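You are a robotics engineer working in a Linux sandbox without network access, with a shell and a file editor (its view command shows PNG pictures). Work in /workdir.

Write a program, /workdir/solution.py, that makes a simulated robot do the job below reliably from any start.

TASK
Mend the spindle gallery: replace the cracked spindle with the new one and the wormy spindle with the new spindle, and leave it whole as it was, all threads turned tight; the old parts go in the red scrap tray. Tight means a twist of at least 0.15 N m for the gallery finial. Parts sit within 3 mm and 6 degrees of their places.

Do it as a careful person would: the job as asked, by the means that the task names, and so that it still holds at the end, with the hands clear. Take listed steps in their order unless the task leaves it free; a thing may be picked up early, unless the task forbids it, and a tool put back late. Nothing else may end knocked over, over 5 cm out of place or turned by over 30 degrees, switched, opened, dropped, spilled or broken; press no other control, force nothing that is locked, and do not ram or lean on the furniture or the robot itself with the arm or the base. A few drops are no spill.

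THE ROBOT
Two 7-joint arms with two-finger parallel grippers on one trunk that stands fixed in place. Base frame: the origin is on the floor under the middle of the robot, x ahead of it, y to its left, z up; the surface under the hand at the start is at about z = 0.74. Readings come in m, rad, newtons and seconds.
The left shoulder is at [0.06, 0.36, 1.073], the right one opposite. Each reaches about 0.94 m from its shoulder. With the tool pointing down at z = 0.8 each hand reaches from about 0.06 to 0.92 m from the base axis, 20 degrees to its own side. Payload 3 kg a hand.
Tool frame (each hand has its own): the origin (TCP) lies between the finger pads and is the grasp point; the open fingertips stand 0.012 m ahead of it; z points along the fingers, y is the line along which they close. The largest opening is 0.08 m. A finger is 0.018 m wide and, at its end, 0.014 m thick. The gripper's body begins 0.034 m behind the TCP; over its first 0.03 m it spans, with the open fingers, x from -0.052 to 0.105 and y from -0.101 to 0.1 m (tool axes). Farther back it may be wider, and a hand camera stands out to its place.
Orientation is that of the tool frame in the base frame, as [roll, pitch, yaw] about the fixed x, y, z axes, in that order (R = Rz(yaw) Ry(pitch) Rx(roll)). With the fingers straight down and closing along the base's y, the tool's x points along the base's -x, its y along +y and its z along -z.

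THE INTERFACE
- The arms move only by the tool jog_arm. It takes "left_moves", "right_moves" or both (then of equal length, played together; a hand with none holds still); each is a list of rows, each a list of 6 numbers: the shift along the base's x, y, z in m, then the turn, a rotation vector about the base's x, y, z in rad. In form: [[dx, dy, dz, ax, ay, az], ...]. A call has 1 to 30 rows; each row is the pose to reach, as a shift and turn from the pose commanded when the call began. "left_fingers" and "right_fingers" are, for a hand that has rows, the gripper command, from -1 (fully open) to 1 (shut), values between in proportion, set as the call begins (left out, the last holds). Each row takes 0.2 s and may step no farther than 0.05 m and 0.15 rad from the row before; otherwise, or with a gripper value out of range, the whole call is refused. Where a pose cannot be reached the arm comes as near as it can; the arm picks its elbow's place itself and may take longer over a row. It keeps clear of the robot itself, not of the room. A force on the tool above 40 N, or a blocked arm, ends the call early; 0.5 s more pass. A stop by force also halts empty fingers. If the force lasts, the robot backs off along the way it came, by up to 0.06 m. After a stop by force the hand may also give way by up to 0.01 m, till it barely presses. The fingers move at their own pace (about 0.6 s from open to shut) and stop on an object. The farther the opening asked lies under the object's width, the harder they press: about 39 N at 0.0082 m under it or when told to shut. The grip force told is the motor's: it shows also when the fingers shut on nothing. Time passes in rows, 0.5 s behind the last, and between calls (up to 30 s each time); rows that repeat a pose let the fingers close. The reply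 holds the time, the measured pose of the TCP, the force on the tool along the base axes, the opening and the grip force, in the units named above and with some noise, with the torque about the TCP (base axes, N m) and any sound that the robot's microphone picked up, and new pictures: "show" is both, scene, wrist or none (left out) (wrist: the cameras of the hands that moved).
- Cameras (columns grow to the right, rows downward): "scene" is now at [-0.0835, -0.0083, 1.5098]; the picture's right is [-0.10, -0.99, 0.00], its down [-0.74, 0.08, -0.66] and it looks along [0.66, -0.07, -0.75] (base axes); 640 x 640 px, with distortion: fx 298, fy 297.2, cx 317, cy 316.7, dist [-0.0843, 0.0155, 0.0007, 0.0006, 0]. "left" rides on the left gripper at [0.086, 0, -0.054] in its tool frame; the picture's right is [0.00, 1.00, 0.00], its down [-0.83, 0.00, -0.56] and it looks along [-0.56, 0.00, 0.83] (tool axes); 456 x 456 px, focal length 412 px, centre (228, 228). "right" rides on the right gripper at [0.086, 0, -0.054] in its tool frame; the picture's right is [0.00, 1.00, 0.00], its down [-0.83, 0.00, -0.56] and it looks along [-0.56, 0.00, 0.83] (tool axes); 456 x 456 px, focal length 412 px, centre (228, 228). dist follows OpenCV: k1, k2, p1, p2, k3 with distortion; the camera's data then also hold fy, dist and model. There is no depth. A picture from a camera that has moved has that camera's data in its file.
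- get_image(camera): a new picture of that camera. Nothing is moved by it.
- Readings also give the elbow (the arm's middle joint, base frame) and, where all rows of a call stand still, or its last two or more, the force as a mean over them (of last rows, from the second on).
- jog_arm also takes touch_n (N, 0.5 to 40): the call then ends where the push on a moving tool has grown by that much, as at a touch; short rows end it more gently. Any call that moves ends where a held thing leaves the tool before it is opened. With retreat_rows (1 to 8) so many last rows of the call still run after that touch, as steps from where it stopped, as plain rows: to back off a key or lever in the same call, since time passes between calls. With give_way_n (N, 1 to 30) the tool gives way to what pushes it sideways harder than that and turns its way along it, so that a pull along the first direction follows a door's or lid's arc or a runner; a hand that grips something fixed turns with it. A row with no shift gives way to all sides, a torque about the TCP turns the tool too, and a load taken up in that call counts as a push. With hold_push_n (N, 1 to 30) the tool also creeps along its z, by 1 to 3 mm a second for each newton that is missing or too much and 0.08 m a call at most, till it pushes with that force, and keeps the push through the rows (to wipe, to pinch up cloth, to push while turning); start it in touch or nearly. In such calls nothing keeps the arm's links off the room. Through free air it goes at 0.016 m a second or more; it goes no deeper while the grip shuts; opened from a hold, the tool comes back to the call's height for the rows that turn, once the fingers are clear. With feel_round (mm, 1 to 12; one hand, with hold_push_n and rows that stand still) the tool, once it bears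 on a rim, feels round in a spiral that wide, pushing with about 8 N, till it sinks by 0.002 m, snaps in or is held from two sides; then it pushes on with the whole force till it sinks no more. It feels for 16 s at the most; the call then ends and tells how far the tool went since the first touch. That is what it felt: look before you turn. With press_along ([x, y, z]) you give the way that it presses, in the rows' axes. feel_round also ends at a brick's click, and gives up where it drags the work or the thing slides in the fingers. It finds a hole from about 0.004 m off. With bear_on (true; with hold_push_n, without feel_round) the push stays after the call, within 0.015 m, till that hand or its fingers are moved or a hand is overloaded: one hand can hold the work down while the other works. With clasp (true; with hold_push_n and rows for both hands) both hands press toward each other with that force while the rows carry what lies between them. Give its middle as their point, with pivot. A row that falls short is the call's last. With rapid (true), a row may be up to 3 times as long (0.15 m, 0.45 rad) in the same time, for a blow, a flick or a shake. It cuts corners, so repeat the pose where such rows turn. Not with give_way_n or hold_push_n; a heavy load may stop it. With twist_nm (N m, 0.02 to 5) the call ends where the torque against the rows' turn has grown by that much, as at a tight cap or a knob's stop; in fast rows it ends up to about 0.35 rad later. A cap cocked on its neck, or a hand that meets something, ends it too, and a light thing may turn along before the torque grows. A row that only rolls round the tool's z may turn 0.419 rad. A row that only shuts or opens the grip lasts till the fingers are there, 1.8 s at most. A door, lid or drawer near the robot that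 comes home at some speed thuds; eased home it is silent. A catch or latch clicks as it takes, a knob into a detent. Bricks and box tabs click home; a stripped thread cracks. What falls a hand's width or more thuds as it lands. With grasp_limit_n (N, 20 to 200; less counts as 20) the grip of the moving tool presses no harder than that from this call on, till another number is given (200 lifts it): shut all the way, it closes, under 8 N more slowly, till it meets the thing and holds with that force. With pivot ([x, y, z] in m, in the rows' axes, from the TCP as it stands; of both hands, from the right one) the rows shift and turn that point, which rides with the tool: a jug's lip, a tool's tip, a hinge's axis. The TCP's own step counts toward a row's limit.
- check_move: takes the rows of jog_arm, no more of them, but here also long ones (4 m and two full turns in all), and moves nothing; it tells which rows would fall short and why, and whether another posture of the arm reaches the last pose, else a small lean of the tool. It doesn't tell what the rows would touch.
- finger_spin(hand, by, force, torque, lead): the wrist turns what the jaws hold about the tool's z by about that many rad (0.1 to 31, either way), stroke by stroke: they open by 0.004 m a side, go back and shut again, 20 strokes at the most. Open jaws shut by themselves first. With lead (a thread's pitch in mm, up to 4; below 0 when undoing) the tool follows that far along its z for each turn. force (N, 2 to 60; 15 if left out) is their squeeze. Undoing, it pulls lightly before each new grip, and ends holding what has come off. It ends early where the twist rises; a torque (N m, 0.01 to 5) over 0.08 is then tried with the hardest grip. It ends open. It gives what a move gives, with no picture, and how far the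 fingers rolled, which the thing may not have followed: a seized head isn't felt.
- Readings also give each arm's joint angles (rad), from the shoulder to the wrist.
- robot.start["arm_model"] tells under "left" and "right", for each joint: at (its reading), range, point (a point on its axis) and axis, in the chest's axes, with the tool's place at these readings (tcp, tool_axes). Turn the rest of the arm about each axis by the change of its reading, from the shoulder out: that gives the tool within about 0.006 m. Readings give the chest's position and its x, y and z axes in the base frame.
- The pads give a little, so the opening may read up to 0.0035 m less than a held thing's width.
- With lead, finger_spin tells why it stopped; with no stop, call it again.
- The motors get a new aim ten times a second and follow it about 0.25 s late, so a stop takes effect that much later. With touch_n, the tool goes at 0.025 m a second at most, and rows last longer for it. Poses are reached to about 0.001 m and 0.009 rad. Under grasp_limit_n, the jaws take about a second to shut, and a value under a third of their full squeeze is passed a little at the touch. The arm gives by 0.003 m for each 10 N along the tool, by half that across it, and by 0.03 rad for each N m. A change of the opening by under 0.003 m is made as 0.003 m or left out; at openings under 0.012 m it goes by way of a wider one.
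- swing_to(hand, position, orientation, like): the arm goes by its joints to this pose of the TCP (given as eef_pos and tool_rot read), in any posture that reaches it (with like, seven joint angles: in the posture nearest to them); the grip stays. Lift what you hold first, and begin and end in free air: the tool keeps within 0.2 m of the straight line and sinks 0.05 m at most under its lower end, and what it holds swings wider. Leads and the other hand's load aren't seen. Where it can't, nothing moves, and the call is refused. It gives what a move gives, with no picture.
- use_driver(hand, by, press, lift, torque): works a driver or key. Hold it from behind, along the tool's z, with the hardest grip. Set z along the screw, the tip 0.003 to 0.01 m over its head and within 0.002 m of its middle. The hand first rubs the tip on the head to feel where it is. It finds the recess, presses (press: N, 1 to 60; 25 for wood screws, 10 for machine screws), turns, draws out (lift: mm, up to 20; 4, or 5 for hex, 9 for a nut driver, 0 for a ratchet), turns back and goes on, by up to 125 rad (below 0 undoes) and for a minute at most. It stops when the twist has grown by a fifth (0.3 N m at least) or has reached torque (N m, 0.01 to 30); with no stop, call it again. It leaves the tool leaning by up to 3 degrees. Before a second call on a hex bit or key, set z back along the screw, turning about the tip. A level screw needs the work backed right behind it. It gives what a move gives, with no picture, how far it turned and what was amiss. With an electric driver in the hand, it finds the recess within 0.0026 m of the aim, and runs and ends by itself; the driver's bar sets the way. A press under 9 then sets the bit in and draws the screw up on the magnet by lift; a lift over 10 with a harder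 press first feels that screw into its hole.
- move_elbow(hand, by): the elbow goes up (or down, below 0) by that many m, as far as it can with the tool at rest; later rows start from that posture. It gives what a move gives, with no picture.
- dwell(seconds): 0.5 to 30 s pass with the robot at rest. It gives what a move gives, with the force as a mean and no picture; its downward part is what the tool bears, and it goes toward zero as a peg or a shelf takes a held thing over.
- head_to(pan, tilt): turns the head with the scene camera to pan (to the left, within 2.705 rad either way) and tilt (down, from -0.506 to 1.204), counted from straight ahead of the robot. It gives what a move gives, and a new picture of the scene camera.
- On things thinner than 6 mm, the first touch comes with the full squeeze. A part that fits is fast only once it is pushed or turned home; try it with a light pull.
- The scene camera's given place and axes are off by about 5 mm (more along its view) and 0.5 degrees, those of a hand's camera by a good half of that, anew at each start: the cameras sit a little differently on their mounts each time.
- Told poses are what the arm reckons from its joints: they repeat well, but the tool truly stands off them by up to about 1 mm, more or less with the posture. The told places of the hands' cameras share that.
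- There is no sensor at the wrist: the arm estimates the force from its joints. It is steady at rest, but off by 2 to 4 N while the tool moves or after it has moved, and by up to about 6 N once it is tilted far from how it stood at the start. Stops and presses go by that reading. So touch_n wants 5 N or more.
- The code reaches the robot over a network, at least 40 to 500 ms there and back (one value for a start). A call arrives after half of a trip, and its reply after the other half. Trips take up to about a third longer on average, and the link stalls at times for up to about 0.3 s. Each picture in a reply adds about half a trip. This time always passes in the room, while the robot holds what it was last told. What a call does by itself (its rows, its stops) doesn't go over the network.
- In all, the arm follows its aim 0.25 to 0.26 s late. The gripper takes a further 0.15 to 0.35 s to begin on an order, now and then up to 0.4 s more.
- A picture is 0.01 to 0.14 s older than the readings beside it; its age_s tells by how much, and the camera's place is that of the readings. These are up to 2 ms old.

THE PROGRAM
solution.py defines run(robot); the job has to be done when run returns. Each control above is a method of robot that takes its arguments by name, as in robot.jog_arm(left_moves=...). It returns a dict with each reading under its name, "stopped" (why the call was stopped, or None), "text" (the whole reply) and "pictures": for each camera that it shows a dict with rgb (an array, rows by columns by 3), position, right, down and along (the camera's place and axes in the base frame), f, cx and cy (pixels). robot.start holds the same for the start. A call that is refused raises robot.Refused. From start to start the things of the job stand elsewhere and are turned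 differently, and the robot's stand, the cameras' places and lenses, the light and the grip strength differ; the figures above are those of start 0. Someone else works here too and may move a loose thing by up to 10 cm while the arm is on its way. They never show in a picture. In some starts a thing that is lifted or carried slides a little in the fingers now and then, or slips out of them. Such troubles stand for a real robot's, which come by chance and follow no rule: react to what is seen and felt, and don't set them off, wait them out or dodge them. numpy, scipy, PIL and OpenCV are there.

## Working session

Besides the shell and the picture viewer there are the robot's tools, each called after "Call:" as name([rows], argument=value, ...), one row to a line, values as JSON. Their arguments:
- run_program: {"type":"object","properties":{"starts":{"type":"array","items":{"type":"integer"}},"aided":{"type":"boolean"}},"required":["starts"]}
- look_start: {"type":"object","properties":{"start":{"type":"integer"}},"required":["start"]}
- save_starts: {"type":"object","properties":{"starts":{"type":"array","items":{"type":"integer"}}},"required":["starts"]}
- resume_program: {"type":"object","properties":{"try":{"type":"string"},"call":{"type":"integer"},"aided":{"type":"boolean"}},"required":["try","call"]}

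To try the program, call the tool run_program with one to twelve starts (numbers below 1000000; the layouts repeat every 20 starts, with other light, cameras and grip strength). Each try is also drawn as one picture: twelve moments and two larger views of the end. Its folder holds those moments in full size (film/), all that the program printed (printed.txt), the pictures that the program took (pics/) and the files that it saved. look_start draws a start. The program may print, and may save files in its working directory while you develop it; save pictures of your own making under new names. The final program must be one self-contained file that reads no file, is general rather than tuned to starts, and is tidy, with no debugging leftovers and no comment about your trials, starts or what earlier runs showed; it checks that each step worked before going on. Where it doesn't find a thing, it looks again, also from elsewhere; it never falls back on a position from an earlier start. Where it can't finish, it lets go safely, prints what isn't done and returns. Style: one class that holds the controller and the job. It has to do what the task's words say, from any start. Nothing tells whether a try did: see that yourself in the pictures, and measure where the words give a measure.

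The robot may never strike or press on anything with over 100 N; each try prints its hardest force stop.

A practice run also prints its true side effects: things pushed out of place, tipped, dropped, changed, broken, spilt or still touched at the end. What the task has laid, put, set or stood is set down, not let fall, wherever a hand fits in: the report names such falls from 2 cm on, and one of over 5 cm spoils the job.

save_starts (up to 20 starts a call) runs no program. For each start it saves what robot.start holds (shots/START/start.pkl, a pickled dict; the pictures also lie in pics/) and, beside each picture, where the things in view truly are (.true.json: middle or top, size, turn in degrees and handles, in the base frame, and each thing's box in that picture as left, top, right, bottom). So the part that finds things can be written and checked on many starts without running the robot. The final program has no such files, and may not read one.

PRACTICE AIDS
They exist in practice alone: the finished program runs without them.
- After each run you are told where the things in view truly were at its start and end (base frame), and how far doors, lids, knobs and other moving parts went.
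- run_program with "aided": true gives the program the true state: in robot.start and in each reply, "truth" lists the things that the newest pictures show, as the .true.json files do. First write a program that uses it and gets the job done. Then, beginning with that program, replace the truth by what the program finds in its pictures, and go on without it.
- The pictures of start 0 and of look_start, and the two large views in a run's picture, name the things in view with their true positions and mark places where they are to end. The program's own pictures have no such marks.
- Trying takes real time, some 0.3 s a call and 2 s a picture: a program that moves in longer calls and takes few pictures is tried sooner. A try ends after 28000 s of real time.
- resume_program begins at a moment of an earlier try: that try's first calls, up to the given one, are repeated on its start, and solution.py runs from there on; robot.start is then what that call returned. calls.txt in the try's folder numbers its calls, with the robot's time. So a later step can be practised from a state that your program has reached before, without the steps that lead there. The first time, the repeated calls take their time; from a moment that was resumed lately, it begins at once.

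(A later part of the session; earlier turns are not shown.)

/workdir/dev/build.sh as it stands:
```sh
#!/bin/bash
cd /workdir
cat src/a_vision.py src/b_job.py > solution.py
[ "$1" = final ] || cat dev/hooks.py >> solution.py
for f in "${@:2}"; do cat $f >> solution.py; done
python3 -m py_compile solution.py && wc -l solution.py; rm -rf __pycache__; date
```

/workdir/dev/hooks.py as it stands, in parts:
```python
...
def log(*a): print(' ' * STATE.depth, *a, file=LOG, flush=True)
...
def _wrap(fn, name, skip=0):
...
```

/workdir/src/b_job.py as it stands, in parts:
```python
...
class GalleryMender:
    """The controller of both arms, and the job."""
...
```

```bash
cd /workdir && sed -n 420,790p src/b_job.py
```

```text
        return (max(0.0, part.leans[0] - lean, lean - part.leans[1])
                + 20 * max(0.0, abs(crossing - part.holds[0]) - part.slack))

    def grips(self, hand, part, T):
        """Yields the ways to grip a part at pose T, with their cost. Jaws that close askew turn it straight."""
        shaft = T @ part.shaft
        if part is self.rail and shaft[:3, 2] @ self.base[:3, 1] * SIDE[hand] > 0:
            shaft = nudge(shaft, [0, 0, 0, np.pi, 0, 0])
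        axis = shaft[:3, 2]
        yaws, leans = FULL_TURN + np.arctan2(axis[1], axis[0]), np.arange(-5, 6) * 0.15
        most_skew, most_off = 1.1 if part.what is SPINDLE else 0.2, 7 if part is self.finial else 10
        for yaw, lean, hold, back in itertools.product(yaws, leans, part.holds, (0, 3, 6, 9, 12)):
            goal = tool_pose(place(shaft, hold * UP), yaw, lean) @ at(z=-back)
            x, y, z = axis @ goal[:3, :3]
            skew = np.arcsin(min(abs(y), 1.0))
            if skew < most_skew and back * np.hypot(x, y) < most_off:
                grip = part.shaft @ tool_pose(hold * UP, 0, np.arctan2(-x, -z)) @ at(z=-back)
                blocked = any(apart(goal, B) < 0.015 and abs(goal[:3, 1] @ B[:3, 1]) > 0.9 for B in self.blocked)
                cost = (self.misfit(part, grip) + 4 * skew + 0.4 * abs(lean) + 0.02 * back + 3 * blocked
                        + 0.05 * abs(self.roll(hand, goal)) + (10 * abs(hold) if part is self.rail else 0))
                opening = min(0.08, (part.widths.max() + 0.018 * np.sin(skew)) / np.cos(skew) + 0.011)
                yield NS(cost=cost, goal=goal, grip=grip, opening=opening)

    def plan_grip(self, hand, part, T):
        """The handiest grip on a part at pose T for which there is room, or None."""
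        options = sorted(self.grips(hand, part, T), key=lambda option: option.cost)
        for margin, extra_cost in ((7 * MM, 0.5), (3 * MM, np.inf)):
            for option in options:
                if (option.cost <= options[0].cost + extra_cost
                        and self.has_room(hand, option.goal, option.opening, margin)
                        and self.can_visit(hand, option.goal)):
                    return option
        return None

    def shoves(self, part, T):
        """Yields ways to shove a part at pose T into the open: the place of the fingertips, and their shift."""
        things, shoves, radius = self.obstacles(), [], part.widths[0] / 2
        spots = place(T @ part.shaft, np.outer(np.linspace(part.holds.min(), part.holds.max(), 5), UP))
        ways = [(spot, spot, turn(UP * angle) @ X * 0.01) for spot in spots for angle in FULL_TURN[::2]]
        if part is self.rail:
            first, *_, last = sorted(spots, key=lambda spot: -SIDE[self.holder] * spot[1])
            ways.append((last + 0.012 * unit(last - first), first, 0.02 * unit((first - last) * [1, 1, 0])))
        for spot, freed, step in ways:
            low, high = (gaps(freed + np.outer(range(6), step) + z * UP, things) for z in (0.0, 0.12))
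            gain = np.minimum(high, 0.14) + 0.5 * np.minimum(low, 0.03)
            gain = (gain - gain[0]) * np.cumprod(low >= min(low[0], radius) - 2 * MM)
            if gain.max() > 0.004:
                shoves.append((gain.max() * (1 if spot is freed else 4), spot, step * gain.argmax()))
        for _, spot, shift in sorted(shoves, key=lambda shove: -shove[0]):
            for lift, back in itertools.product((-6 * MM, 3 * MM, 6 * MM), (8 * MM, 13 * MM, 19 * MM)):
                yield spot - (radius + back) * unit(shift) + lift * UP, shift + (back - 0.01) * unit(shift)

    def plan_shove(self, hand, part, T):
        """The tool pose from which the shut fingers shove a part at pose T into the open, and their shift."""
        tips, leans = skin(fingers(0.0), 5 * MM), (0.0, 0.15, 0.3, 0.38, 0.46, 0.54, -0.3, -0.6)
        turns = [tool_pose((0, 0, 0), yaw, lean) @ at(z=-FINGERTIP) for lean in leans for yaw in FULL_TURN]
        turns = [raised(R, -place(R, tips)[:, 2].min()) for R in turns]
        outlines = np.vstack([place(R, skin(HAND + fingers(0.0), 0.05)) for R in turns])
        for point, shift in self.shoves(part, T):
            roomy = gaps(point + outlines, self.obstacles()).reshape(len(turns), -1).min(1) > 0
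            for start in (pose(point) @ R for R in itertools.compress(turns, roomy)):
                if gaps(place(start, tips), [(part.what.solids, T)]).min() > MM and self.has_room(hand, start, 0.0):
                    share = max(itertools.takewhile(lambda k: self.has_room(hand, pose(k * shift) @ start, 0.0),
                                                    np.linspace(0.125, 1, 8)), default=0)
                    if share > 0.3 and self.can_visit(hand, start):
                        return start, share * shift
        raise RuntimeError(f'there is no getting at the {part.name} where it lies')

    def shove_clear(self, hand, part, T):
        start, shift = self.plan_shove(hand, part, T)
        self.set_jaws(hand, 0.0)
        self.travel(hand, raised(start, 0.04))
        self.come_down(hand, start)
        self.jog(hand, pose(shift + MM * UP) @ self.tool(hand), 0.004, touch_n=8)
        self.move(hand, raised(self.tool(hand), 0.05))

    def pick_up(self, hand, part):
        """Grips and lifts a part that lies loose, shoving it into the open first if need be."""
        for _ in range(4):
            if part.T is None:
                self.find(hand, part)
            T, part.T = part.T, None
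            self.park(hand)
            plan = self.plan_grip(hand, part, T)
            if plan:
                break
            self.shove_clear(hand, part, T)
        else:
            raise RuntimeError(f'the {part.name} does not come into the open')
        self.set_jaws(hand, plan.opening)
        view = covered(self.look_from(hand, raised(plan.goal, 0.05)), self.obstacles())
        found = fit([view], part.what, T, np.repeat([2 * MM, 0.02], 3), 10)
        if found.support < 0.35 or found.contrast < 0.15:
            raise RuntimeError(f'the {part.name} is no longer where it was seen')
        goal = pose((place(found.T @ inverse(T), plan.goal[:3, 3]) - plan.goal[:3, 3]) * [1, 1, 0]) @ plan.goal
        touched = self.come_down(hand, goal)
        short = self.tool(hand)[2, 3] - goal[2, 3]
        if short > 5 * MM:
            self.blocked.append(goal)
            raise RuntimeError(f'the {hand} hand does not get down to the {part.name}')
        self.settle(hand, raised(goal, short + MM if touched else 0))
        self.grasp(hand, part, plan.grip @ inverse(goal) @ self.tool(hand))
        self.move(hand, raised(self.tool(hand), 0.03), 0.005, touch_n=20)

    def hold(self, hand, part):
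        """Sees to it that the hand holds the part so that it can be put in its place, changing the grip if need be."""
        for _ in range(4):
            if not self.load[hand]:
                self.pick_up(hand, part)
            if self.misfit(part, part.grip) < 0.05 and abs(part.width - part.widths[0]) < 3 * MM:
                return
            self.lay_aside(hand)
        raise RuntimeError(f'the {part.name} cannot be brought into a proper grip')

    def is_bare(self, points):
        """Whether the last views of the table show nothing but its even top under these points."""
        points, seen = points * [1, 1, 0] + self.table * UP, False
        for view in self.table_views:
            pixels = project(view, points[in_sight(view, points)])
            if len(pixels) > 0.8 * len(points):
                shade, seen = sample(view.rgb, pixels).sum(1), True
                if sample(view.tints['plain'], pixels).mean() < 0.9 or shade.std() > 0.2 * shade.mean():
                    return False
        return seen

    def work_spot(self):
        """The spot on the table in front of the gallery, round which parts are set down."""
        return place(self.base, np.array([-120, 0, TABLE_Z]) * MM)

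    def way_to_lay(self, part, yaw):
        """How the held finial is set upright, or a spindle level, on the work spot, and then gripped properly."""
        lean, spot = grip_lean(part.grip), self.work_spot()
        lean -= 0 if part is self.finial else np.sign(lean) * np.pi / 2
        T = tool_pose(spot, yaw, np.clip(lean, -0.75, 0.42))
        body = place(T @ inverse(part.grip), skin(part.what.solids))
        T = raised(T, self.table + MM - np.vstack([body, place(T, skin(fingers(part.width + 0.013)))])[:, 2].min())
        rest = T @ inverse(part.grip)
        if part is self.finial:
            again = pose(spot, turn(UP * yaw)) @ self.FINIAL_GRIP
        else:
            again = pose(rest[:3, 3] * [1, 1, 0] + (self.table + 0.01) * UP, lying(unit(rest[:3, 2] * [1, 1, 0])))
            again = again @ tool_pose(part.holds[0] * UP, 0, 0.97) @ at(z=-9)
        low = np.vstack([place(T, HAND_SKIN), place(again, HAND_SKIN)])
        return NS(poses=(T, again), body=body, ground=(body[::12, None] + lattice(0.012, 0.012)).reshape(-1, 3),
                  low=low[low[:, 2] < self.table + 0.042][::4])

    def free_place(self, hand):
        """A tool pose that sets the load on bare table, if possible with room to grip it properly afterwards."""
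        spot, things, shifts = self.work_spot(), self.obstacles(), lattice(0.26, 0.02)
        ahead, sideways = (shifts @ self.base[:3, :2]).T
        shifts = shifts[(np.abs(ahead) < 0.11) & (sideways * SIDE[hand] > -0.11)]
        shifts = shifts[gaps(spot + shifts, things) > 0.025]
        cost = 0.1 * np.linalg.norm(shifts, axis=1) - np.minimum(gaps(spot + shifts, things), 0.045)
        ways = [self.way_to_lay(self.load[hand], yaw)
                for yaw in sorted(FULL_TURN, key=lambda yaw: abs(self.roll(hand, tool_pose(spot, yaw))))]
        for margin, count in ((0.01, 2), (0.003, 2), (0.003, 1)):
            for shift, way in itertools.product(shifts[np.argsort(cost)], ways):
                poses, low = [pose(shift) @ T for T in way.poses[:count]], way.low + shift
                if (gaps(way.body + shift, things).min() > margin + 0.005
                        and all(self.has_room(hand, T, 0.04, margin) for T in poses)
                        and self.is_bare(np.vstack([way.ground + shift, low[gaps(low, things) > 0.035]]))
                        and self.can_visit(hand, poses[0])):
                    return poses[0]
        raise RuntimeError(f'there is no free place for the {self.load[hand].name}')

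    def beside_gallery(self, height):
        """Where the rail waits."""
        return self.base @ at(0, 550 * SIDE[self.holder], height)

    def lay_aside(self, hand):
        """Sets the load down on the table. A rail that is held on edge is then tipped over on to its face."""
        part = self.load[hand]
        goal = self.beside_gallery(TABLE_Z + 7) @ part.grip if part is self.rail else self.free_place(hand)
        self.travel(hand, raised(goal, 0.04))
        if not self.come_down(hand, raised(goal, 0.015), 0.027):
            raise RuntimeError(f'the {part.name} did not meet the table')
        self.release(hand)
        if part is self.rail and part.width < part.widths[0]:
            self.set_jaws(hand, 0.08)
            self.move(hand, pose(self.tool(hand)[:3, 3] * [1, 1, 0] + (self.table + 0.036) * UP, goal[:3, :3]))
            self.jog(hand, self.tool(hand) @ at(y=55), 0.005, touch_n=10)
        self.move(hand, raised(self.tool(hand), 0.05), 0.015)

    # ------------------------------------------------------------ getting to know the place

    def survey(self):
        """Finds the gallery, the stand and the tray with the head camera, and shares out the work."""
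        for hand in SIDE:
            self.park(hand)
        for pan, tilt_down in ((0.0, 0.8), (0.4, 0.9), (-0.4, 0.9), (0.0, 0.6)):
            self.call('head_to', pan=pan, tilt=tilt_down)
            view = self.look('scene')
            ahead = pose([0.65, pan, TABLE_HEIGHT]) @ at(z=-TABLE_Z)
            found = locate(view, gallery(), ahead, 0.45, np.linspace(-1.4, 1.4, 17))
            if found.support > 0.5 and found.contrast > 0.35:
                break
        else:
            raise RuntimeError('the gallery is not to be found')
        self.base = found.T
        around = pose(place(self.base, UP * TABLE_Z * MM))
        self.stand = locate(view, stand(), around, 0.4, HALF_TURN, avoid=[(BOARD, self.base)]).T
        self.tray = locate(view, TRAY, around, 0.45, HALF_TURN, avoid=[(BOARD, self.base)]).T
        hands = sorted(SIDE, key=lambda hand: SIDE[hand] * (self.stand[1, 3] - self.base[1, 3]))
        if not self.in_reach(hands[0], self.base @ at(z=FINIAL_Z + 60) @ self.FINIAL_GRIP):
            hands.reverse()
        self.holder, self.fitter = hands
        self.rail.shaft = pose(R=np.array([-UP, X * SIDE[self.holder], -Y * SIDE[self.holder]]).T)

    def feel_height(self, hand):
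        """How high the gallery stands, from a touch on its rail with the fingertips."""
        self.set_jaws(hand, 0.012)
        spot = self.base @ tool_pose(np.array([0, 77 * SIDE[hand], FINIAL_Z + FINGERTIP]) * MM)
        self.travel(hand, raised(spot, 0.012))
        if not self.jog(hand, raised(spot, -0.009), 0.001, touch_n=6):
            raise RuntimeError(f'the {hand} hand does not feel the rail')
        height = self.tool(hand)[2, 3] - (FINIAL_Z + FINGERTIP) * MM
        self.move(hand, raised(self.tool(hand), 0.04))
        self.set_jaws(hand, 0.08)
        return height

    def calibrate(self, hand, poses):
        """Finds how the hand's camera sits on its mount, from views of the gallery at these tool poses."""
        for yaw in (0.0, 0.3, -0.3):
            overview = self.look_at_gallery(hand, (0, 0, 80), 0.42, yaw, 0.2)
            found = locate(overview, self.gallery(), self.base, 0.06, (-0.08, 0, 0.08))
            if found.support > 0.35 and found.contrast > 0.25:
                break
        else:
            raise RuntimeError(f'the {hand} hand does not see the gallery')
        self.base = found.T
        views = [overview] + [self.look_from(hand, self.base @ T) for T in poses]
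        rough = fit([tinted(view, 'teal') for view in views], self.gallery(), self.base,
                    [8 * MM, 8 * MM, 3 * MM, 0.002, 0.002, 0.02], 30, mount=self.mount[hand])
        self.base = upright(rough.T)
        self.base[2, 3] = self.feel_height(hand)
        found = max((fit(views, self.gallery(), self.base, [3 * MM, 3 * MM, 0.05 * MM, 0.002, 0.002, 0.01], reach,
                         mount=rough.mount) for reach in (8, 14)), key=lambda f: f.support)
        if found.support < 0.6:
            raise RuntimeError(f'the views of the {hand} hand do not agree')
        self.mount[hand], self.base = found.mount, upright(found.T)
        self.table = self.base[2, 3] + TABLE_Z * MM
        for view in views:
            view.eye = nudge(view.told, found.mount)
        return views

    def rate_spindles(self, hand, yaw=0.0):
        """For each slot, the blemishes of its spindle and whether that stands in its place."""
        rating = {}
        for y in (-77, 77):
            view = self.look_at_gallery(hand, (0, y, 68), 0.25, yaw, 0.5)
            base = self.measure_base([view])
            view = covered(view, self.obstacles('teal'))
            for slot in (slot for slot in SLOTS if slot * y > 0):
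                seat = base @ at(0, slot, SLOT_Z)
                found = fit([view], SPINDLE, seat, [MM, MM, 2 * MM, 0.03, 0.03, 0])
                rating[slot] = blemishes(view, seat)
                rating[slot].seated = found.support > 0.4 and apart(found.T, seat) < 4 * MM
        return rating

    def examine(self):
        """Readies the hand that changes the spindles, and finds the slots of the cracked and the wormy one."""
        hand = self.fitter
        self.calibrate(hand, [viewpoint(np.array(point) * MM, distance, yaw * SIDE[hand], lean)
                              for point, distance, yaw, lean in (((0, 0, 110), 0.22, 1.0, -0.2),
                                                                 ((0, 0, 110), 0.22, -1.0, 0.0),
                                                                 ((0, 50, 90), 0.2, 0.0, 0.6),
                                                                 ((0, -50, 90), 0.2, 0.0, 0.6))])
        worst = {slot: NS(share=0.0, length=0.0) for slot in SLOTS}
        for yaw in (0.0, 0.5, -0.5):
            for slot, seen in self.rate_spindles(hand, yaw).items():
                worst[slot] = max(worst[slot], seen, key=lambda b: b.share)
            order = sorted(SLOTS, key=lambda slot: -worst[slot].share)
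            if worst[order[1]].share > 0.015 + 2 * worst[order[2]].share:
                break
        else:
            raise RuntimeError('the damaged spindles cannot be told from the sound ones')
        self.seek_stand(hand)
        self.park(hand)
        return sorted(order[:2], key=lambda slot: -worst[slot].length)

    def round_poses(self, hand, T):
        """Tool poses over T, a quarter turn apart, across the range of the wrist."""
        middle = self.bearing(hand, T) - SIDE[hand] * np.pi / 4
        return [tool_pose(T[:3, 3], middle + SIDE[hand] * k * np.pi / 2) for k in (1.5, 0.5, -0.5, -1.5)]

    def prepare(self):
        """Readies the hand that takes the gallery apart, and looks over the table for a place for the finial."""
        hand = self.holder
        over = self.round_poses(hand, self.base @ at(z=FINIAL_Z + 75))
        self.calibrate(hand, [viewpoint(UP * 0.09, 0.24, lean=0.5)] + [inverse(self.base) @ T for T in over])
        self.seek_tray(hand)
        self.look_round(hand, self.work_spot())

    # ------------------------------------------------------------ the finial

    def track_finial(self):
        """Looks for a finial that has got away; it may be on its stud after all."""
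        finial = self.finial
        if not finial.home and not self.load[self.holder] and finial.T is None:
            self.find(self.holder, finial)
            off = finial.T[:3, 3] - self.stud[:3, 3]
            if np.hypot(*off[:2]) < 8 * MM and off[2] > -0.01 and tilt(finial.T) < 0.25:
                finial.home, finial.T = True, None

    def look_over_middle(self):
        """Views of the middle of the gallery from all round."""
        hand = self.holder
        self.set_jaws(hand, 0.05)
        return [self.look_from(hand, T) for T in self.round_poses(hand, self.base @ at(z=FINIAL_Z + 55))]

    def hover_over_finial(self):
        """Measures where the finial stands on its stud, and stays above it."""
        hand = self.holder
        self.park(hand)
        views = self.look_over_middle()
        seat = upright(self.measure_base(views) @ at(z=FINIAL_Z))
        found = max((fit(views, FINIAL, raised(seat, z * MM), [2 * MM, 2 * MM, MM, 0, 0, 0]) for z in (0, 3, 6)),
                    key=merit)
        self.stud = raised(found.T, seat[2, 3] - found.T[2, 3])
        if found.support < 0.35 or found.contrast < 0.3:
            self.finial.home, self.finial.last_seen, self.stud = False, seat, seat
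            raise RuntimeError('the finial is not to be seen on its stud')
        self.set_jaws(hand, 0.04)
        self.travel(hand, self.round_poses(hand, raised(self.stud, 0.05))[2])

    def centre_on_finial(self):
        """Brings the open jaws round the finial on its stud, and returns how high it stands over the rail."""
        hand, view = self.holder, self.look(self.holder)
        found = max((fit([view], FINIAL, raised(self.stud, z * MM), [0.5 * MM, 0.5 * MM, 2 * MM, 0.01, 0.01, 0])
                     for z in (0, 2, 4, 6)), key=merit)
        if found.support < 0.35 or found.contrast < 0.3:
            self.set_jaws(hand, 0.04)
            raise RuntimeError('the finial is not where it was measured')
        height = found.T[2, 3] - self.stud[2, 3]
        centre = self.stud[:3, 3] + UP * np.clip(height + 12.5 * MM, 14 * MM, 19 * MM)
        goal = tool_pose(centre, tool_yaw(self.tool(hand)))
        if apart(goal, self.tool(hand)) > 0.01:
            self.move(hand, goal, 0.01, touch_n=10)
        self.settle(hand, goal)
        return height

    def unscrew_finial(self):
        self.hover_over_finial()
        before = -np.inf
        for _ in range(10):
            height = self.centre_on_finial()
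            if height > 4.5 * MM and height - before < 1.2 * MM and self.draw_finial_off():
                return
            before = height
            stopped = self.call('finger_spin', hand=self.holder, by=-31, force=30, torque=0.6, lead=-1.0)
            if 'come off' in (stopped or '') and self.draw_finial_off():
                return
        raise RuntimeError('the finial does not come off')

    def lift_finial(self):
        """Lifts the held finial a little and tells whether the gallery stayed behind; if not, lets it down again."""
        hand, start = self.holder, self.tool(self.holder)
        caught = self.jog(hand, raised(start, 0.006), 0.002, touch_n=20)
        view = self.past_load(hand, self.look(hand))
        stayed, rose = (fit([view], self.gallery(), raised(self.base, z), [MM, MM, 0.3 * MM, 0.002, 0.002, 0.004])
                        for z in (0, 0.005))
        if not caught and stayed.support > max(rose.support + 0.1, 0.55):
            self.move(hand, raised(start, 0.02), 0.005, touch_n=10)
            return True
        self.jog(hand, start, 0.002, touch_n=8)
        return False

    def draw_finial_off(self):
        self.grasp(self.holder, self.finial, self.FINIAL_GRIP)
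        if self.lift_finial():
            return True
```

```bash
cd /workdir && sed -n 790,1127p src/b_job.py; cat dev/hooks.py
```

```text
            return True
        self.release(self.holder)
        self.finial.home = True
        return False

    def remove_finial(self):
        self.track_finial()
        if self.finial.home:
            self.unscrew_finial()
        self.hold(self.holder, self.finial)
        self.lay_aside(self.holder)
        self.finial.T = upright(self.finial.last_seen)

    def measure_stud(self):
        """Measures from all round where the finial has to sit, and sees that the rail lies in its place."""
        views = self.look_over_middle()
        base = self.measure_base(views)
        rail = fit(views, RAIL, base @ at(z=RAIL_Z), [MM, MM, 3 * MM, 0.02, 0.02, 0.005], 10)
        if rail.support < 0.4 or apart(rail.T, base @ at(z=RAIL_Z)) > 2.5 * MM:
            self.rail.home = False
            raise RuntimeError('the rail does not lie in its place')
        found = fit(views, thing('gold', [STUD], screens=rail_shapes(RAIL_Z)[0]), base, [MM, MM, 0.2 * MM, 0, 0, 0], 4)
        self.stud = upright(found.T @ at(z=FINIAL_Z))

    def start_finial(self):
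        """Sets the finial on top of its stud. The touch tells how far it has slid down, the picture the rest."""
        hand, finial = self.holder, self.finial
        top = raised(self.stud, STUD_LENGTH * MM)
        for _ in range(4):
            self.hold(hand, finial)
            self.travel(hand, raised(top, 0.025) @ finial.grip)
            self.settle(hand, raised(top, 0.008) @ finial.grip)
            for _ in range(2):
                touched = self.jog(hand, raised(self.tool(hand), -0.014), 0.0015, touch_n=5)
                if not touched or self.held(hand)[2, 3] < top[2, 3] + 0.3 * MM:
                    break
            view, tool = self.look(hand), self.tool(hand)
            resting = raised(self.held(hand), top[2, 3] - self.held(hand)[2, 3])
            rough = fit([tinted(view, 'gold')], FINIAL, resting, [4 * MM, 0.3 * MM, 0.1 * MM, 0, 0.05, 0], 24, tool)
            found = fit([view], FINIAL, rough.T, [2 * MM, 0.3 * MM, 0.1 * MM, 0, 0.03, 0], 4, tool)
            seen = touched and found.contrast > 0.3
            if seen:
                finial.grip = inverse(found.T) @ tool
            if (seen and apart(found.T, top) < 4 * MM and tilt(found.T) < 0.08) or not self.lift_finial():
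                self.load[hand], finial.home = None, True
                return
        raise RuntimeError('the finial does not come to sit on its stud')

    def turn_finial_hard(self, hand):
        """A short stroke with a firm grip, whose slipping limits the twist. Tells whether the finial resisted it."""
        middle = self.bearing(hand, self.tool(hand)) - SIDE[hand] * np.pi / 4
        centre, yaw = self.tool(hand)[:3, 3], middle + np.clip(self.roll(hand, self.tool(hand)), -1.0, 1.5)
        for lead in (0.4, 0.2):
            self.move(hand, tool_pose(centre, yaw + lead))
        self.set_jaws(hand, 0.0, grasp_limit_n=32)
        resisted = self.jog(hand, tool_pose(centre, yaw - 0.2), twist_nm=self.TIGHT_TWIST, turn_step=0.03)
        self.jog(hand, tool_pose(centre, tool_yaw(self.tool(hand)) - 0.45))
        self.set_jaws(hand, 0.04)
        return bool(resisted)

    def refit_finial(self):
        hand, was_down = self.holder, False
        self.track_finial()
        if self.finial.home:
            self.hover_over_finial()
            self.centre_on_finial()
        else:
            self.seek_tray(hand)
            self.start_finial()
        for _ in range(9):
            stopped = self.call('finger_spin', hand=hand, by=31, force=15, torque=0.3, lead=1.0)
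            down = self.centre_on_finial() < 2.2 * MM
            if down and (stopped or was_down) and self.turn_finial_hard(hand):
                self.move(hand, raised(self.tool(hand), 0.05))
                return
            was_down = down
        raise RuntimeError('the finial does not turn tight')

    # ------------------------------------------------------------ the rail

    def remove_rail(self):
        hand, rail = self.holder, self.rail
        if rail.home:
            grip = rail.shaft @ tool_pose(lean=np.pi / 2) @ at(z=-3)
            self.park(hand)
            self.set_jaws(hand, 0.05)
            view = self.look_from(hand, self.base @ at(z=RAIL_Z + 45) @ grip)
            found = fit([view], RAIL, self.base @ at(z=RAIL_Z), [1.5 * MM, 1.5 * MM, 0.5 * MM, 0, 0, 0.005])
            if found.support < 0.45:
                raise RuntimeError('the rail is not to be seen on the gallery')
            self.move(hand, found.T @ grip, 0.01, touch_n=10)
            self.settle(hand, found.T @ grip)
            self.grasp(hand, rail, grip)
            self.move(hand, raised(self.tool(hand), 0.03), 0.005, touch_n=15)
        self.hold(hand, rail)
        self.travel(hand, self.beside_gallery(RAIL_Z) @ rail.grip, strict=False)
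        self.jog(hand, self.beside_gallery(TABLE_Z + 45) @ rail.grip, 0.01, touch_n=8)

    def lower_rail(self):
        hand, rail = self.holder, self.rail
        self.hold(hand, rail)
        for x, y in self.NUDGES:
            views = []
            for back in (45, 0):
                self.travel(hand, self.base @ at(-back, 0, RAIL_Z + 48) @ rail.grip, strict=False)
                views.append(self.look_past_load(hand))
            seat = self.measure_base(views) @ at(x, y, RAIL_Z)
            self.settle(hand, raised(seat, 0.024) @ rail.grip)
            self.jog(hand, raised(self.tool(hand), -0.028), 0.003, touch_n=8)
            if self.held(hand)[2, 3] - seat[2, 3] < 4 * MM:
                self.release(hand)
                rail.home = True
                self.move(hand, raised(self.tool(hand), 0.05))
                return
            self.move(hand, raised(seat, 0.04) @ rail.grip, 0.01)
        raise RuntimeError('the rail does not go down over its pins')

    def refit_rail(self):
        if not self.rail.home:
            self.lower_rail()
        self.measure_stud()

    # ------------------------------------------------------------ the spindles

    def stance(self, stops, grips):
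        """One of the grips on an upright spindle, turned round it if need be, that serves at all the stops.

        The first that serves is taken, but a later one if the step keeps failing.
        """
        serving, tips = [], skin(fingers(0.02), 3 * MM)
        for yaw, grip in itertools.product((0.0, 0.12, -0.12, 0.3, -0.3, 0.6, -0.6), grips):
            grip = pose(R=turn(UP * yaw)) @ grip
            if (all(gaps(place(T @ grip, HAND_SKIN), self.obstacles()).min() > 2 * MM
                    and gaps(place(T @ grip, tips), self.obstacles('teal')).min() > 0 for T in stops)
                    and self.can_visit(self.fitter, *(T @ grip for T in stops))):
                serving.append(grip)
                if len(serving) >= self.setbacks:
                    break
        if not serving:
            raise RuntimeError('the hand has no room at the spindle, or does not reach it')
        return serving[-1]

    def draw_spindle(self, part, T, stop, leans):
        """Grips the spindle that stands at pose T by its upper collar, ready to take it to the stop."""
        hand = self.fitter
        self.park(hand)
        grip = self.stance([T, stop], [tool_pose(part.holds[0] * UP, 0, lean) for lean in leans])
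        self.set_jaws(hand, 0.034)
        view = self.look_from(hand, raised(T @ grip @ at(z=-35), 0.015))
        found = locate(view, SPINDLE, T, 0.006, spread=(2 * MM, 2 * MM, 0.5 * MM, 0.01, 0.01, 0))
        if found.support < 0.4:
            raise RuntimeError(f'the {part.name} is not to be seen in its place')
        goal = pose(place(found.T, grip[:3, 3]), T[:3, :3] @ grip[:3, :3])
        self.move(hand, goal, 0.01, touch_n=10)
        self.settle(hand, goal)
        self.grasp(hand, part, grip)

    def porch(self, slot):
        """Where a spindle is carried in front of its slot, clear of the gallery."""
        return self.base @ at(-100, 0.7 * slot, SLOT_Z + 26)

    def tray_pose(self, hand):
        """The tool pose that lays the held spindle in the tray, as level as may be and with its foot on the floor."""
        grip, axis = self.load[hand].grip, np.linspace(-11, 102, 8)[:, None] * UP * MM
        others = [(SPINDLE.solids, T) for T in self.scrap]
        for tip in min(abs(grip_lean(grip)) + 0.55, np.pi / 2) - np.arange(4) * 0.15:
            level, options = at(x=-43) @ pose(R=turn(Y * tip) @ turn(-UP * np.arctan2(grip[1, 2], grip[0, 2]))), []
            level = raised(level, max(9.5 * MM, -place(level @ grip, skin(fingers(0.032)))[:, 2].min()))
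            for yaw, x, y in itertools.product(FULL_TURN, (-26, -13, 0, 13, 26), (-40, -20, 0, 20, 40)):
                rest = at(x, y, TRAY_FLOOR) @ pose(R=turn(UP * yaw)) @ level
                margin = (TRAY.solids[0].high - 3 * MM - np.abs(place(rest, axis)))[:, :2].min()
                T = self.tray @ rest @ grip
                if margin > 0.015 and self.in_reach(hand, T) and self.in_reach(hand, raised(T, 0.17)):
                    room = gaps(place(self.tray @ rest, axis) * [1, 1, 0] + (self.table + 0.014) * UP, others).min()
                    rolled = abs(self.roll(hand, T) - self.roll(hand, self.tool(hand)))
                    clear = self.clearance(raised(T, 0.004), 0.032)
                    if clear > 3 * MM:
                        options.append((min(margin, 0.025) + 2 * min(room, 0.016) + 5 * min(clear, 0.008)
                                        - 0.004 * rolled, T))
            for _, T in sorted(options, key=lambda option: -option[0])[:40]:
                if self.can_visit(hand, T):
                    return T
        raise RuntimeError('the tray is out of reach')

    def lay_in_tray(self):
        hand = self.fitter
        self.measure_load(hand, self.look(hand))
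        goal = self.tray_pose(hand)
        self.travel(hand, raised(goal, 0.05))
        self.come_down(hand, goal)
        view = self.past_load(hand, self.look(hand))
        floor = place(self.held(hand), np.outer([-11, 20, 50, 80], UP * MM))[:, None] + lattice(0.012, 0.004)
        floor = floor.reshape(-1, 3) * [1, 1, 0] + UP * (self.table + TRAY_FLOOR * MM)
        pixels = project(view, floor[in_sight(view, floor)])
        if apart(self.tool(hand), goal) > 0.022 or sample(view.tints['plain'], pixels).sum() > 0.1 * len(pixels):
            raise RuntimeError('the tray is no longer where it was seen')
        self.release(hand)
        self.move(hand, raised(self.tool(hand), 0.05), 0.015)

    def scrap_spindle(self, part, slot):
        hand = self.fitter
        self.seek_tray(hand)
        if part.home:
            self.seek_stand(hand)
            self.draw_spindle(part, self.base @ at(0, slot, SLOT_Z), self.porch(slot), (0.7, 0.55, 0.3))
            self.filled.remove(slot)
            self.move(hand, raised(self.tool(hand), 0.02), 0.005, touch_n=30)
            self.travel(hand, self.porch(slot) @ part.grip)
        for _ in range(3):
            if self.load[hand]:
                self.lay_in_tray()
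                self.seek_tray(hand)
            if len(self.scrap) > self.scrapped:
                self.scrapped += 1
                return
            self.pick_up(hand, part)
        raise RuntimeError(f'the {part.name} does not stay in the tray')

    def insert_spindle(self, slot):
        hand, over = self.fitter, self.base @ at(0, slot, SLOT_Z + 26)
        part = self.load[hand]
        part.grip = self.stance([self.porch(slot), over, self.base @ at(0, slot, SLOT_Z)], [untwisted(part.grip)])
        for T in (self.porch(slot), over):
            self.travel(hand, T @ part.grip)
        for x, y in self.NUDGES:
            for height in (18, 14):
                hole = place(self.measure_base([self.look_past_load(hand)]), np.array([x, slot + y, SLOT_Z]) * MM)
                seat = pose(hole, turn(UP * (tool_yaw(self.tool(hand)) - tool_yaw(part.grip))))
                self.settle(hand, raised(seat, height * MM) @ part.grip, place(inverse(part.grip), -11 * MM * UP))
            self.jog(hand, raised(self.tool(hand), -0.017), 0.002, touch_n=5)
            if self.held(hand)[2, 3] - hole[2] < 4 * MM:
                self.release(hand)
                self.filled.append(slot)
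                self.move(hand, raised(self.tool(hand) @ at(z=-35), 0.015), 0.015)
                return
            self.move(hand, raised(self.tool(hand), 0.008))
        raise RuntimeError(f'the {part.name} does not go into its hole')

    def fit_spindle(self, part, slot):
        hand = self.fitter
        if part.home:
            self.park(hand)
            self.seek_stand(hand)
            hole = min(self.stocked, key=lambda y: apart(self.stand @ at(0, y), self.porch(slot)))
            T = pose(place(self.stand, np.array([0, hole, STAND_Z]) * MM), self.base[:3, :3])
            self.draw_spindle(part, T, self.base @ at(0, slot, SLOT_Z), (0.4, 0.55, 0.25))
            self.stocked.remove(hole)
            self.move(hand, raised(self.tool(hand), 0.02), 0.005, touch_n=30)
        if slot not in self.filled:
            self.hold(hand, part)
            self.insert_spindle(slot)

    def check_spindles(self):
        """Sees that a spindle stands in each slot, and puts back any that does not."""
        hand = self.fitter
        self.set_jaws(hand, 0.08)
        for slot, seen in self.rate_spindles(hand).items():
            if not seen.seated and not self.rate_spindles(hand, 0.4)[slot].seated:
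                part = make_spindle('spindle')
                part.home, part.last_seen = False, self.base @ at(0, slot, SLOT_Z)
                self.filled = [other for other in self.filled if other != slot]
                self.persist(hand, self.fit_spindle, part, slot)
        self.park(hand)

    # ------------------------------------------------------------ the job

    def persist(self, hand, step, *arguments):
        """Does a step; after a setback, gets the hand clear and takes the step up again."""
        for attempt in range(6):
            self.setbacks = attempt
            try:
                if attempt and hand:
                    self.jog(hand, raised(self.tool(hand), 0.03), 0.01, touch_n=20)
                return step(*arguments)
            except (RuntimeError, ValueError, self.robot.Refused) as setback:
                print(f'Setback: {setback}.')
        raise RuntimeError('too many setbacks in one step')

    def replace_spindle(self, old, slot):
        try:
            self.persist(self.fitter, self.scrap_spindle, old, slot)
            self.undone.remove(f'the {old.name} is not in the tray')
        except RuntimeError:
            if old.home or self.load[self.fitter]:
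                raise
        self.persist(self.fitter, self.fit_spindle, make_spindle('new spindle'), slot)
        self.undone.remove(f'the {old.name} is not replaced')

    def inspect(self):
        """A last look at the mended gallery."""
        self.set_jaws(self.holder, 0.08)
        for slot, seen in self.rate_spindles(self.holder).items():
            if not seen.seated or seen.share > 0.02:
                self.undone.append(f'the spindle {slot} mm from the middle does not look sound')
        self.park(self.holder)

    def mend(self):
        self.persist(None, self.survey)
        slots = self.persist(self.fitter, self.examine)
        self.persist(self.holder, self.prepare)
        self.undone.append('the finial is not tight')
        self.persist(self.holder, self.remove_finial)
        self.undone.append('the top rail is not back on')
        self.persist(self.holder, self.remove_rail)
        for old, slot in zip(self.old, slots):
            self.replace_spindle(old, slot)
        self.persist(self.fitter, self.check_spindles)
        self.persist(self.holder, self.refit_rail)
        self.undone.remove('the top rail is not back on')
        self.persist(self.holder, self.refit_finial)
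        self.undone.remove('the finial is not tight')
        self.persist(self.holder, self.inspect)

    def let_go(self):
        """Sets down what the hands hold, if need be right where they are, and gets them clear."""
        for hand in SIDE:
            with suppress(RuntimeError, self.robot.Refused):
                if self.load[hand]:
                    self.lay_aside(hand)
            with suppress(RuntimeError, self.robot.Refused):
                if self.load[hand]:
                    self.come_down(hand, raised(self.tool(hand), self.table + 0.015 - self.tool(hand)[2, 3]))
                    self.release(hand)
            with suppress(RuntimeError, self.robot.Refused):
                self.set_jaws(hand, 0.05)
                self.park(hand)

    def run(self):
        try:
            self.mend()
        except RuntimeError as trouble:
            print(f'Giving up: {trouble}.')
            self.let_go()
        print('Not done: ' + '; '.join(self.undone) + '.' if self.undone else 'The gallery is mended.')


def run(robot):
    GalleryMender(robot).run()


# ================================================================ DEV HOOKS (not in the final program)
import functools, pickle, sys, traceback
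np.set_printoptions(precision=4, suppress=True, linewidth=250)
LOG = open('log.txt', 'w')
STATE = NS(job=None, calls=0, truth=None, depth=0, drop=None, pics=[])
def log(*a): print(' ' * STATE.depth, *a, file=LOG, flush=True)
def _short(v):
    if isinstance(v, np.ndarray) and v.shape == (4, 4): return '<%s h%.1f t%.1f>' % (v[:3, 3].round(4), np.degrees(heading(v)), np.degrees(tilt(v)))
    if isinstance(v, NS) and hasattr(v, 'support'): return '%s s%.2f c%.2f' % (_short(v.T), v.support, v.contrast)
    if isinstance(v, NS): return getattr(v, 'name', getattr(v, 'tint', 'ns'))
    if isinstance(v, (list, tuple)) and len(v) and isinstance(v[0], (NS, np.ndarray)): return '[%d]' % len(v)
    if isinstance(v, float): return '%.4f' % v
    return str(v)[:150]
def _truth(keys=('finial', 'rail', 'spindle', 'base', 'red scrap')):
    return '; '.join('%s %s y%d t%d' % (o['name'].replace('gallery ', '').replace('spindle', 'sp'), o['centre'], o['yaw'], o['tilt']) for o in STATE.truth or []
                     if 'centre' in o and any(k in o['name'] for k in keys) and 'leaflet' not in o['name'])
def _drop(robot, kw):
    """practice only: lets the held part go once it has been carried STATE.drop[name] metres"""
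    hand = 'left' if 'left_moves' in kw else 'right'
    part = STATE.job.load[hand]
    if not part or hand + '_fingers' in kw: return None
    left = STATE.drop(part)
    if left is None: return None
    rows = np.array(kw[hand + '_moves']); way = np.cumsum(np.linalg.norm(np.diff(np.vstack([np.zeros(6), rows])[:, :3], axis=0), axis=1))
    if way[-1] < left[0]: left[0] -= way[-1]; return None
    k = int(np.searchsorted(way, left[0])); left[0] = np.inf
    job = STATE.job; start = job.tool(hand)
    poses = [pose(start[:3, 3] + r[:3], turn(r[3:]) @ start[:3, :3]) for r in rows]
    k = max(0, k - 1)
    if k: job.now = robot.jog_arm(**job.rows(hand, poses[:k])); STATE.calls += 1
    log('DROP', part.name, _short(job.held(hand)))
    job.now = robot.jog_arm(**job.rows(hand, poses[k:k + 4]), **{hand + '_fingers': float(1 - (part.width + 0.012) / 0.04)}); STATE.calls += 2
    r = robot.jog_arm(**{hand + '_moves': [[0.0] * 6] * 4}); r = robot.jog_arm(**{hand + '_moves': [[0.0] * 6], hand + '_fingers': 1.0}); STATE.calls += 1; r['stopped'] = 'the held thing left the tool'
    return r
class _Robot:
    def __init__(self, robot): self._r = robot; self.start = robot.start; self.Refused = robot.Refused
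    def __getattr__(self, name):
        def f(**kw):
            r = _drop(self._r, kw) if name == 'jog_arm' and STATE.drop else None
            if r is None: r = getattr(self._r, name)(**kw); STATE.calls += 1
            if name == 'get_image': STATE.pics.append(r['pictures'][kw['camera']])
            if name == 'get_image':
                STATE.truth = r.get('truth'); log('  #%d pic %s | %s' % (STATE.calls, kw['camera'], _truth()))
            elif name == 'check_move':
                if 'every row is in reach' not in r['text']: log('  #%d check' % STATE.calls, r['text'][:200])
            elif 'time' in r:
                h = kw.get('hand') or ('left' if 'left_moves' in kw else 'right')
                extra = {k: v for k, v in kw.items() if not k.endswith('_moves') and k != 'hand'}
                more = [l for l in r['text'].split('\n') if not l.startswith(('left_', 'right_', 'chest', 'head', 'time')) and 'joints allow' not in l]
                log('  #%d %.1fs %s %s n%d %s ->' % (STATE.calls, r['time'], name[:4], h[0], len(kw.get(h + '_moves', [])), extra or ''), r[h + '_eef_pos'], r[h + '_tool_rot'], 'F', r[h + '_ft_force'], 'Tz', r[h + '_torque'][2], 'o', r[h + '_opening'], r[h + '_gripper_force'], 'q', np.round(r[h + '_joint angles'], 1).tolist(), *(['!!'] + more if more else []))
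            return r
        return f
def _wrap(fn, name, skip=0):
    @functools.wraps(fn)
    def f(*a, **k):
        if skip: log('> %s' % name, *[_short(v) for v in a[skip:]])
        STATE.depth += 1
        try: r = fn(*a, **k)
        except RuntimeError as e:
            if not getattr(e, 'seen', 0): log('XX', name, e); e.seen = 1
            raise
        finally: STATE.depth -= 1
        if name == 'measure_load':
            p = a[0].load[a[1]]; log('< load', _short(a[0].held(a[1])), 'tcp in part', p.grip[:3, 3], 'lean %.3f' % np.arctan2(p.grip[0, 2], -p.grip[2, 2]))
        elif name == 'calibrate': log('< mount', a[0].mount[a[1]], _short(a[0].base))
        elif name == 'rate_spindles': log('<', {k: '%.3f/%.0f/%s' % (b.share, b.length * 1e3, b.seated) for k, b in r.items()})
        elif name == 'seek_tray': log('< scrap', [_short(T @ at(z=44)) for T in a[0].scrap])
        elif name == 'seek': log('< seek', _short(r[0]))
        elif name == 'find': log('< find', _short(a[2].T))
        elif name == 'plan_grip' and r: log('< plan', _short(r.goal), 'cost %.2f lean %.2f open %.3f' % (r.cost, grip_lean(inverse(a[2].shaft) @ r.grip), r.opening), r.grip[:3, 3])
        elif r is not None: log('< %s' % name, _short(r))
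        return r
    return f
_QUIET = {'grips', 'persist', 'can_visit', 'path', 'rows', 'route', 'call', 'tool', 'opening', 'held', 'bearing', 'roll', 'in_reach', 'jog', 'move', 'settle', 'travel', 'set_jaws', 'check_loads', 'fell_short', 'has_room', 'is_bare', 'misfit', 'spots_round', 'shoves', 'way_to_lay', 'work_spot', 'in_tray', 'beside_gallery', 'mend', 'look_past_load', 'look', 'look_from', 'look_at_gallery', 'gallery', 'obstacles', 'clearance', 'past_load', 'round_poses', 'best_pose', 'run', 'middle_yaw', 'model', 'hang', 'porch'}
for _n, _f in list(vars(GalleryMender).items()):
    if callable(_f) and not _n.startswith('_') and _n not in _QUIET: setattr(GalleryMender, _n, _wrap(_f, _n, 1))
locate = _wrap(locate, 'locate')
_fit = fit
def fit(views, what, T, *a, **k):
    r = _fit(views, what, T, *a, **k)
    if sys._getframe(1).f_code.co_name != 'locate': log('   fit', what.tint, _short(r))
    return r
def run(robot):
    STATE.job = GalleryMender(_Robot(robot))
    try: STATE.job.run()
    except Exception as e:
        log(traceback.format_exc()); print('CRASH', repr(e)[:200])
```

```bash
cd /workdir && python3 - <<'E'
import re
p='src/b_job.py'; s=open(p).read()
s=s.replace("""        except RuntimeError as trouble:
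            print(f'Giving up: {trouble}.')""","""        except Exception as trouble:
            print(f'Giving up: {trouble}.')""")
open(p,'w').write(s)
p='dev/hooks.py'; s=open(p).read()
s=s.replace("""locate = _wrap(locate, 'locate')""","""_mend = GalleryMender.mend
def mend(self):
    try: _mend(self)
    except Exception:
        log(traceback.format_exc()); raise
GalleryMender.mend = mend
locate = _wrap(locate, 'locate')""")
open(p,'w').write(s)
E
dev/build.sh dev; ls runs | tail -5
```

```text
1742 solution.py
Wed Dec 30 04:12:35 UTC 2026
023_start53
023_start55
023_start58
023_start62
023_start66
```

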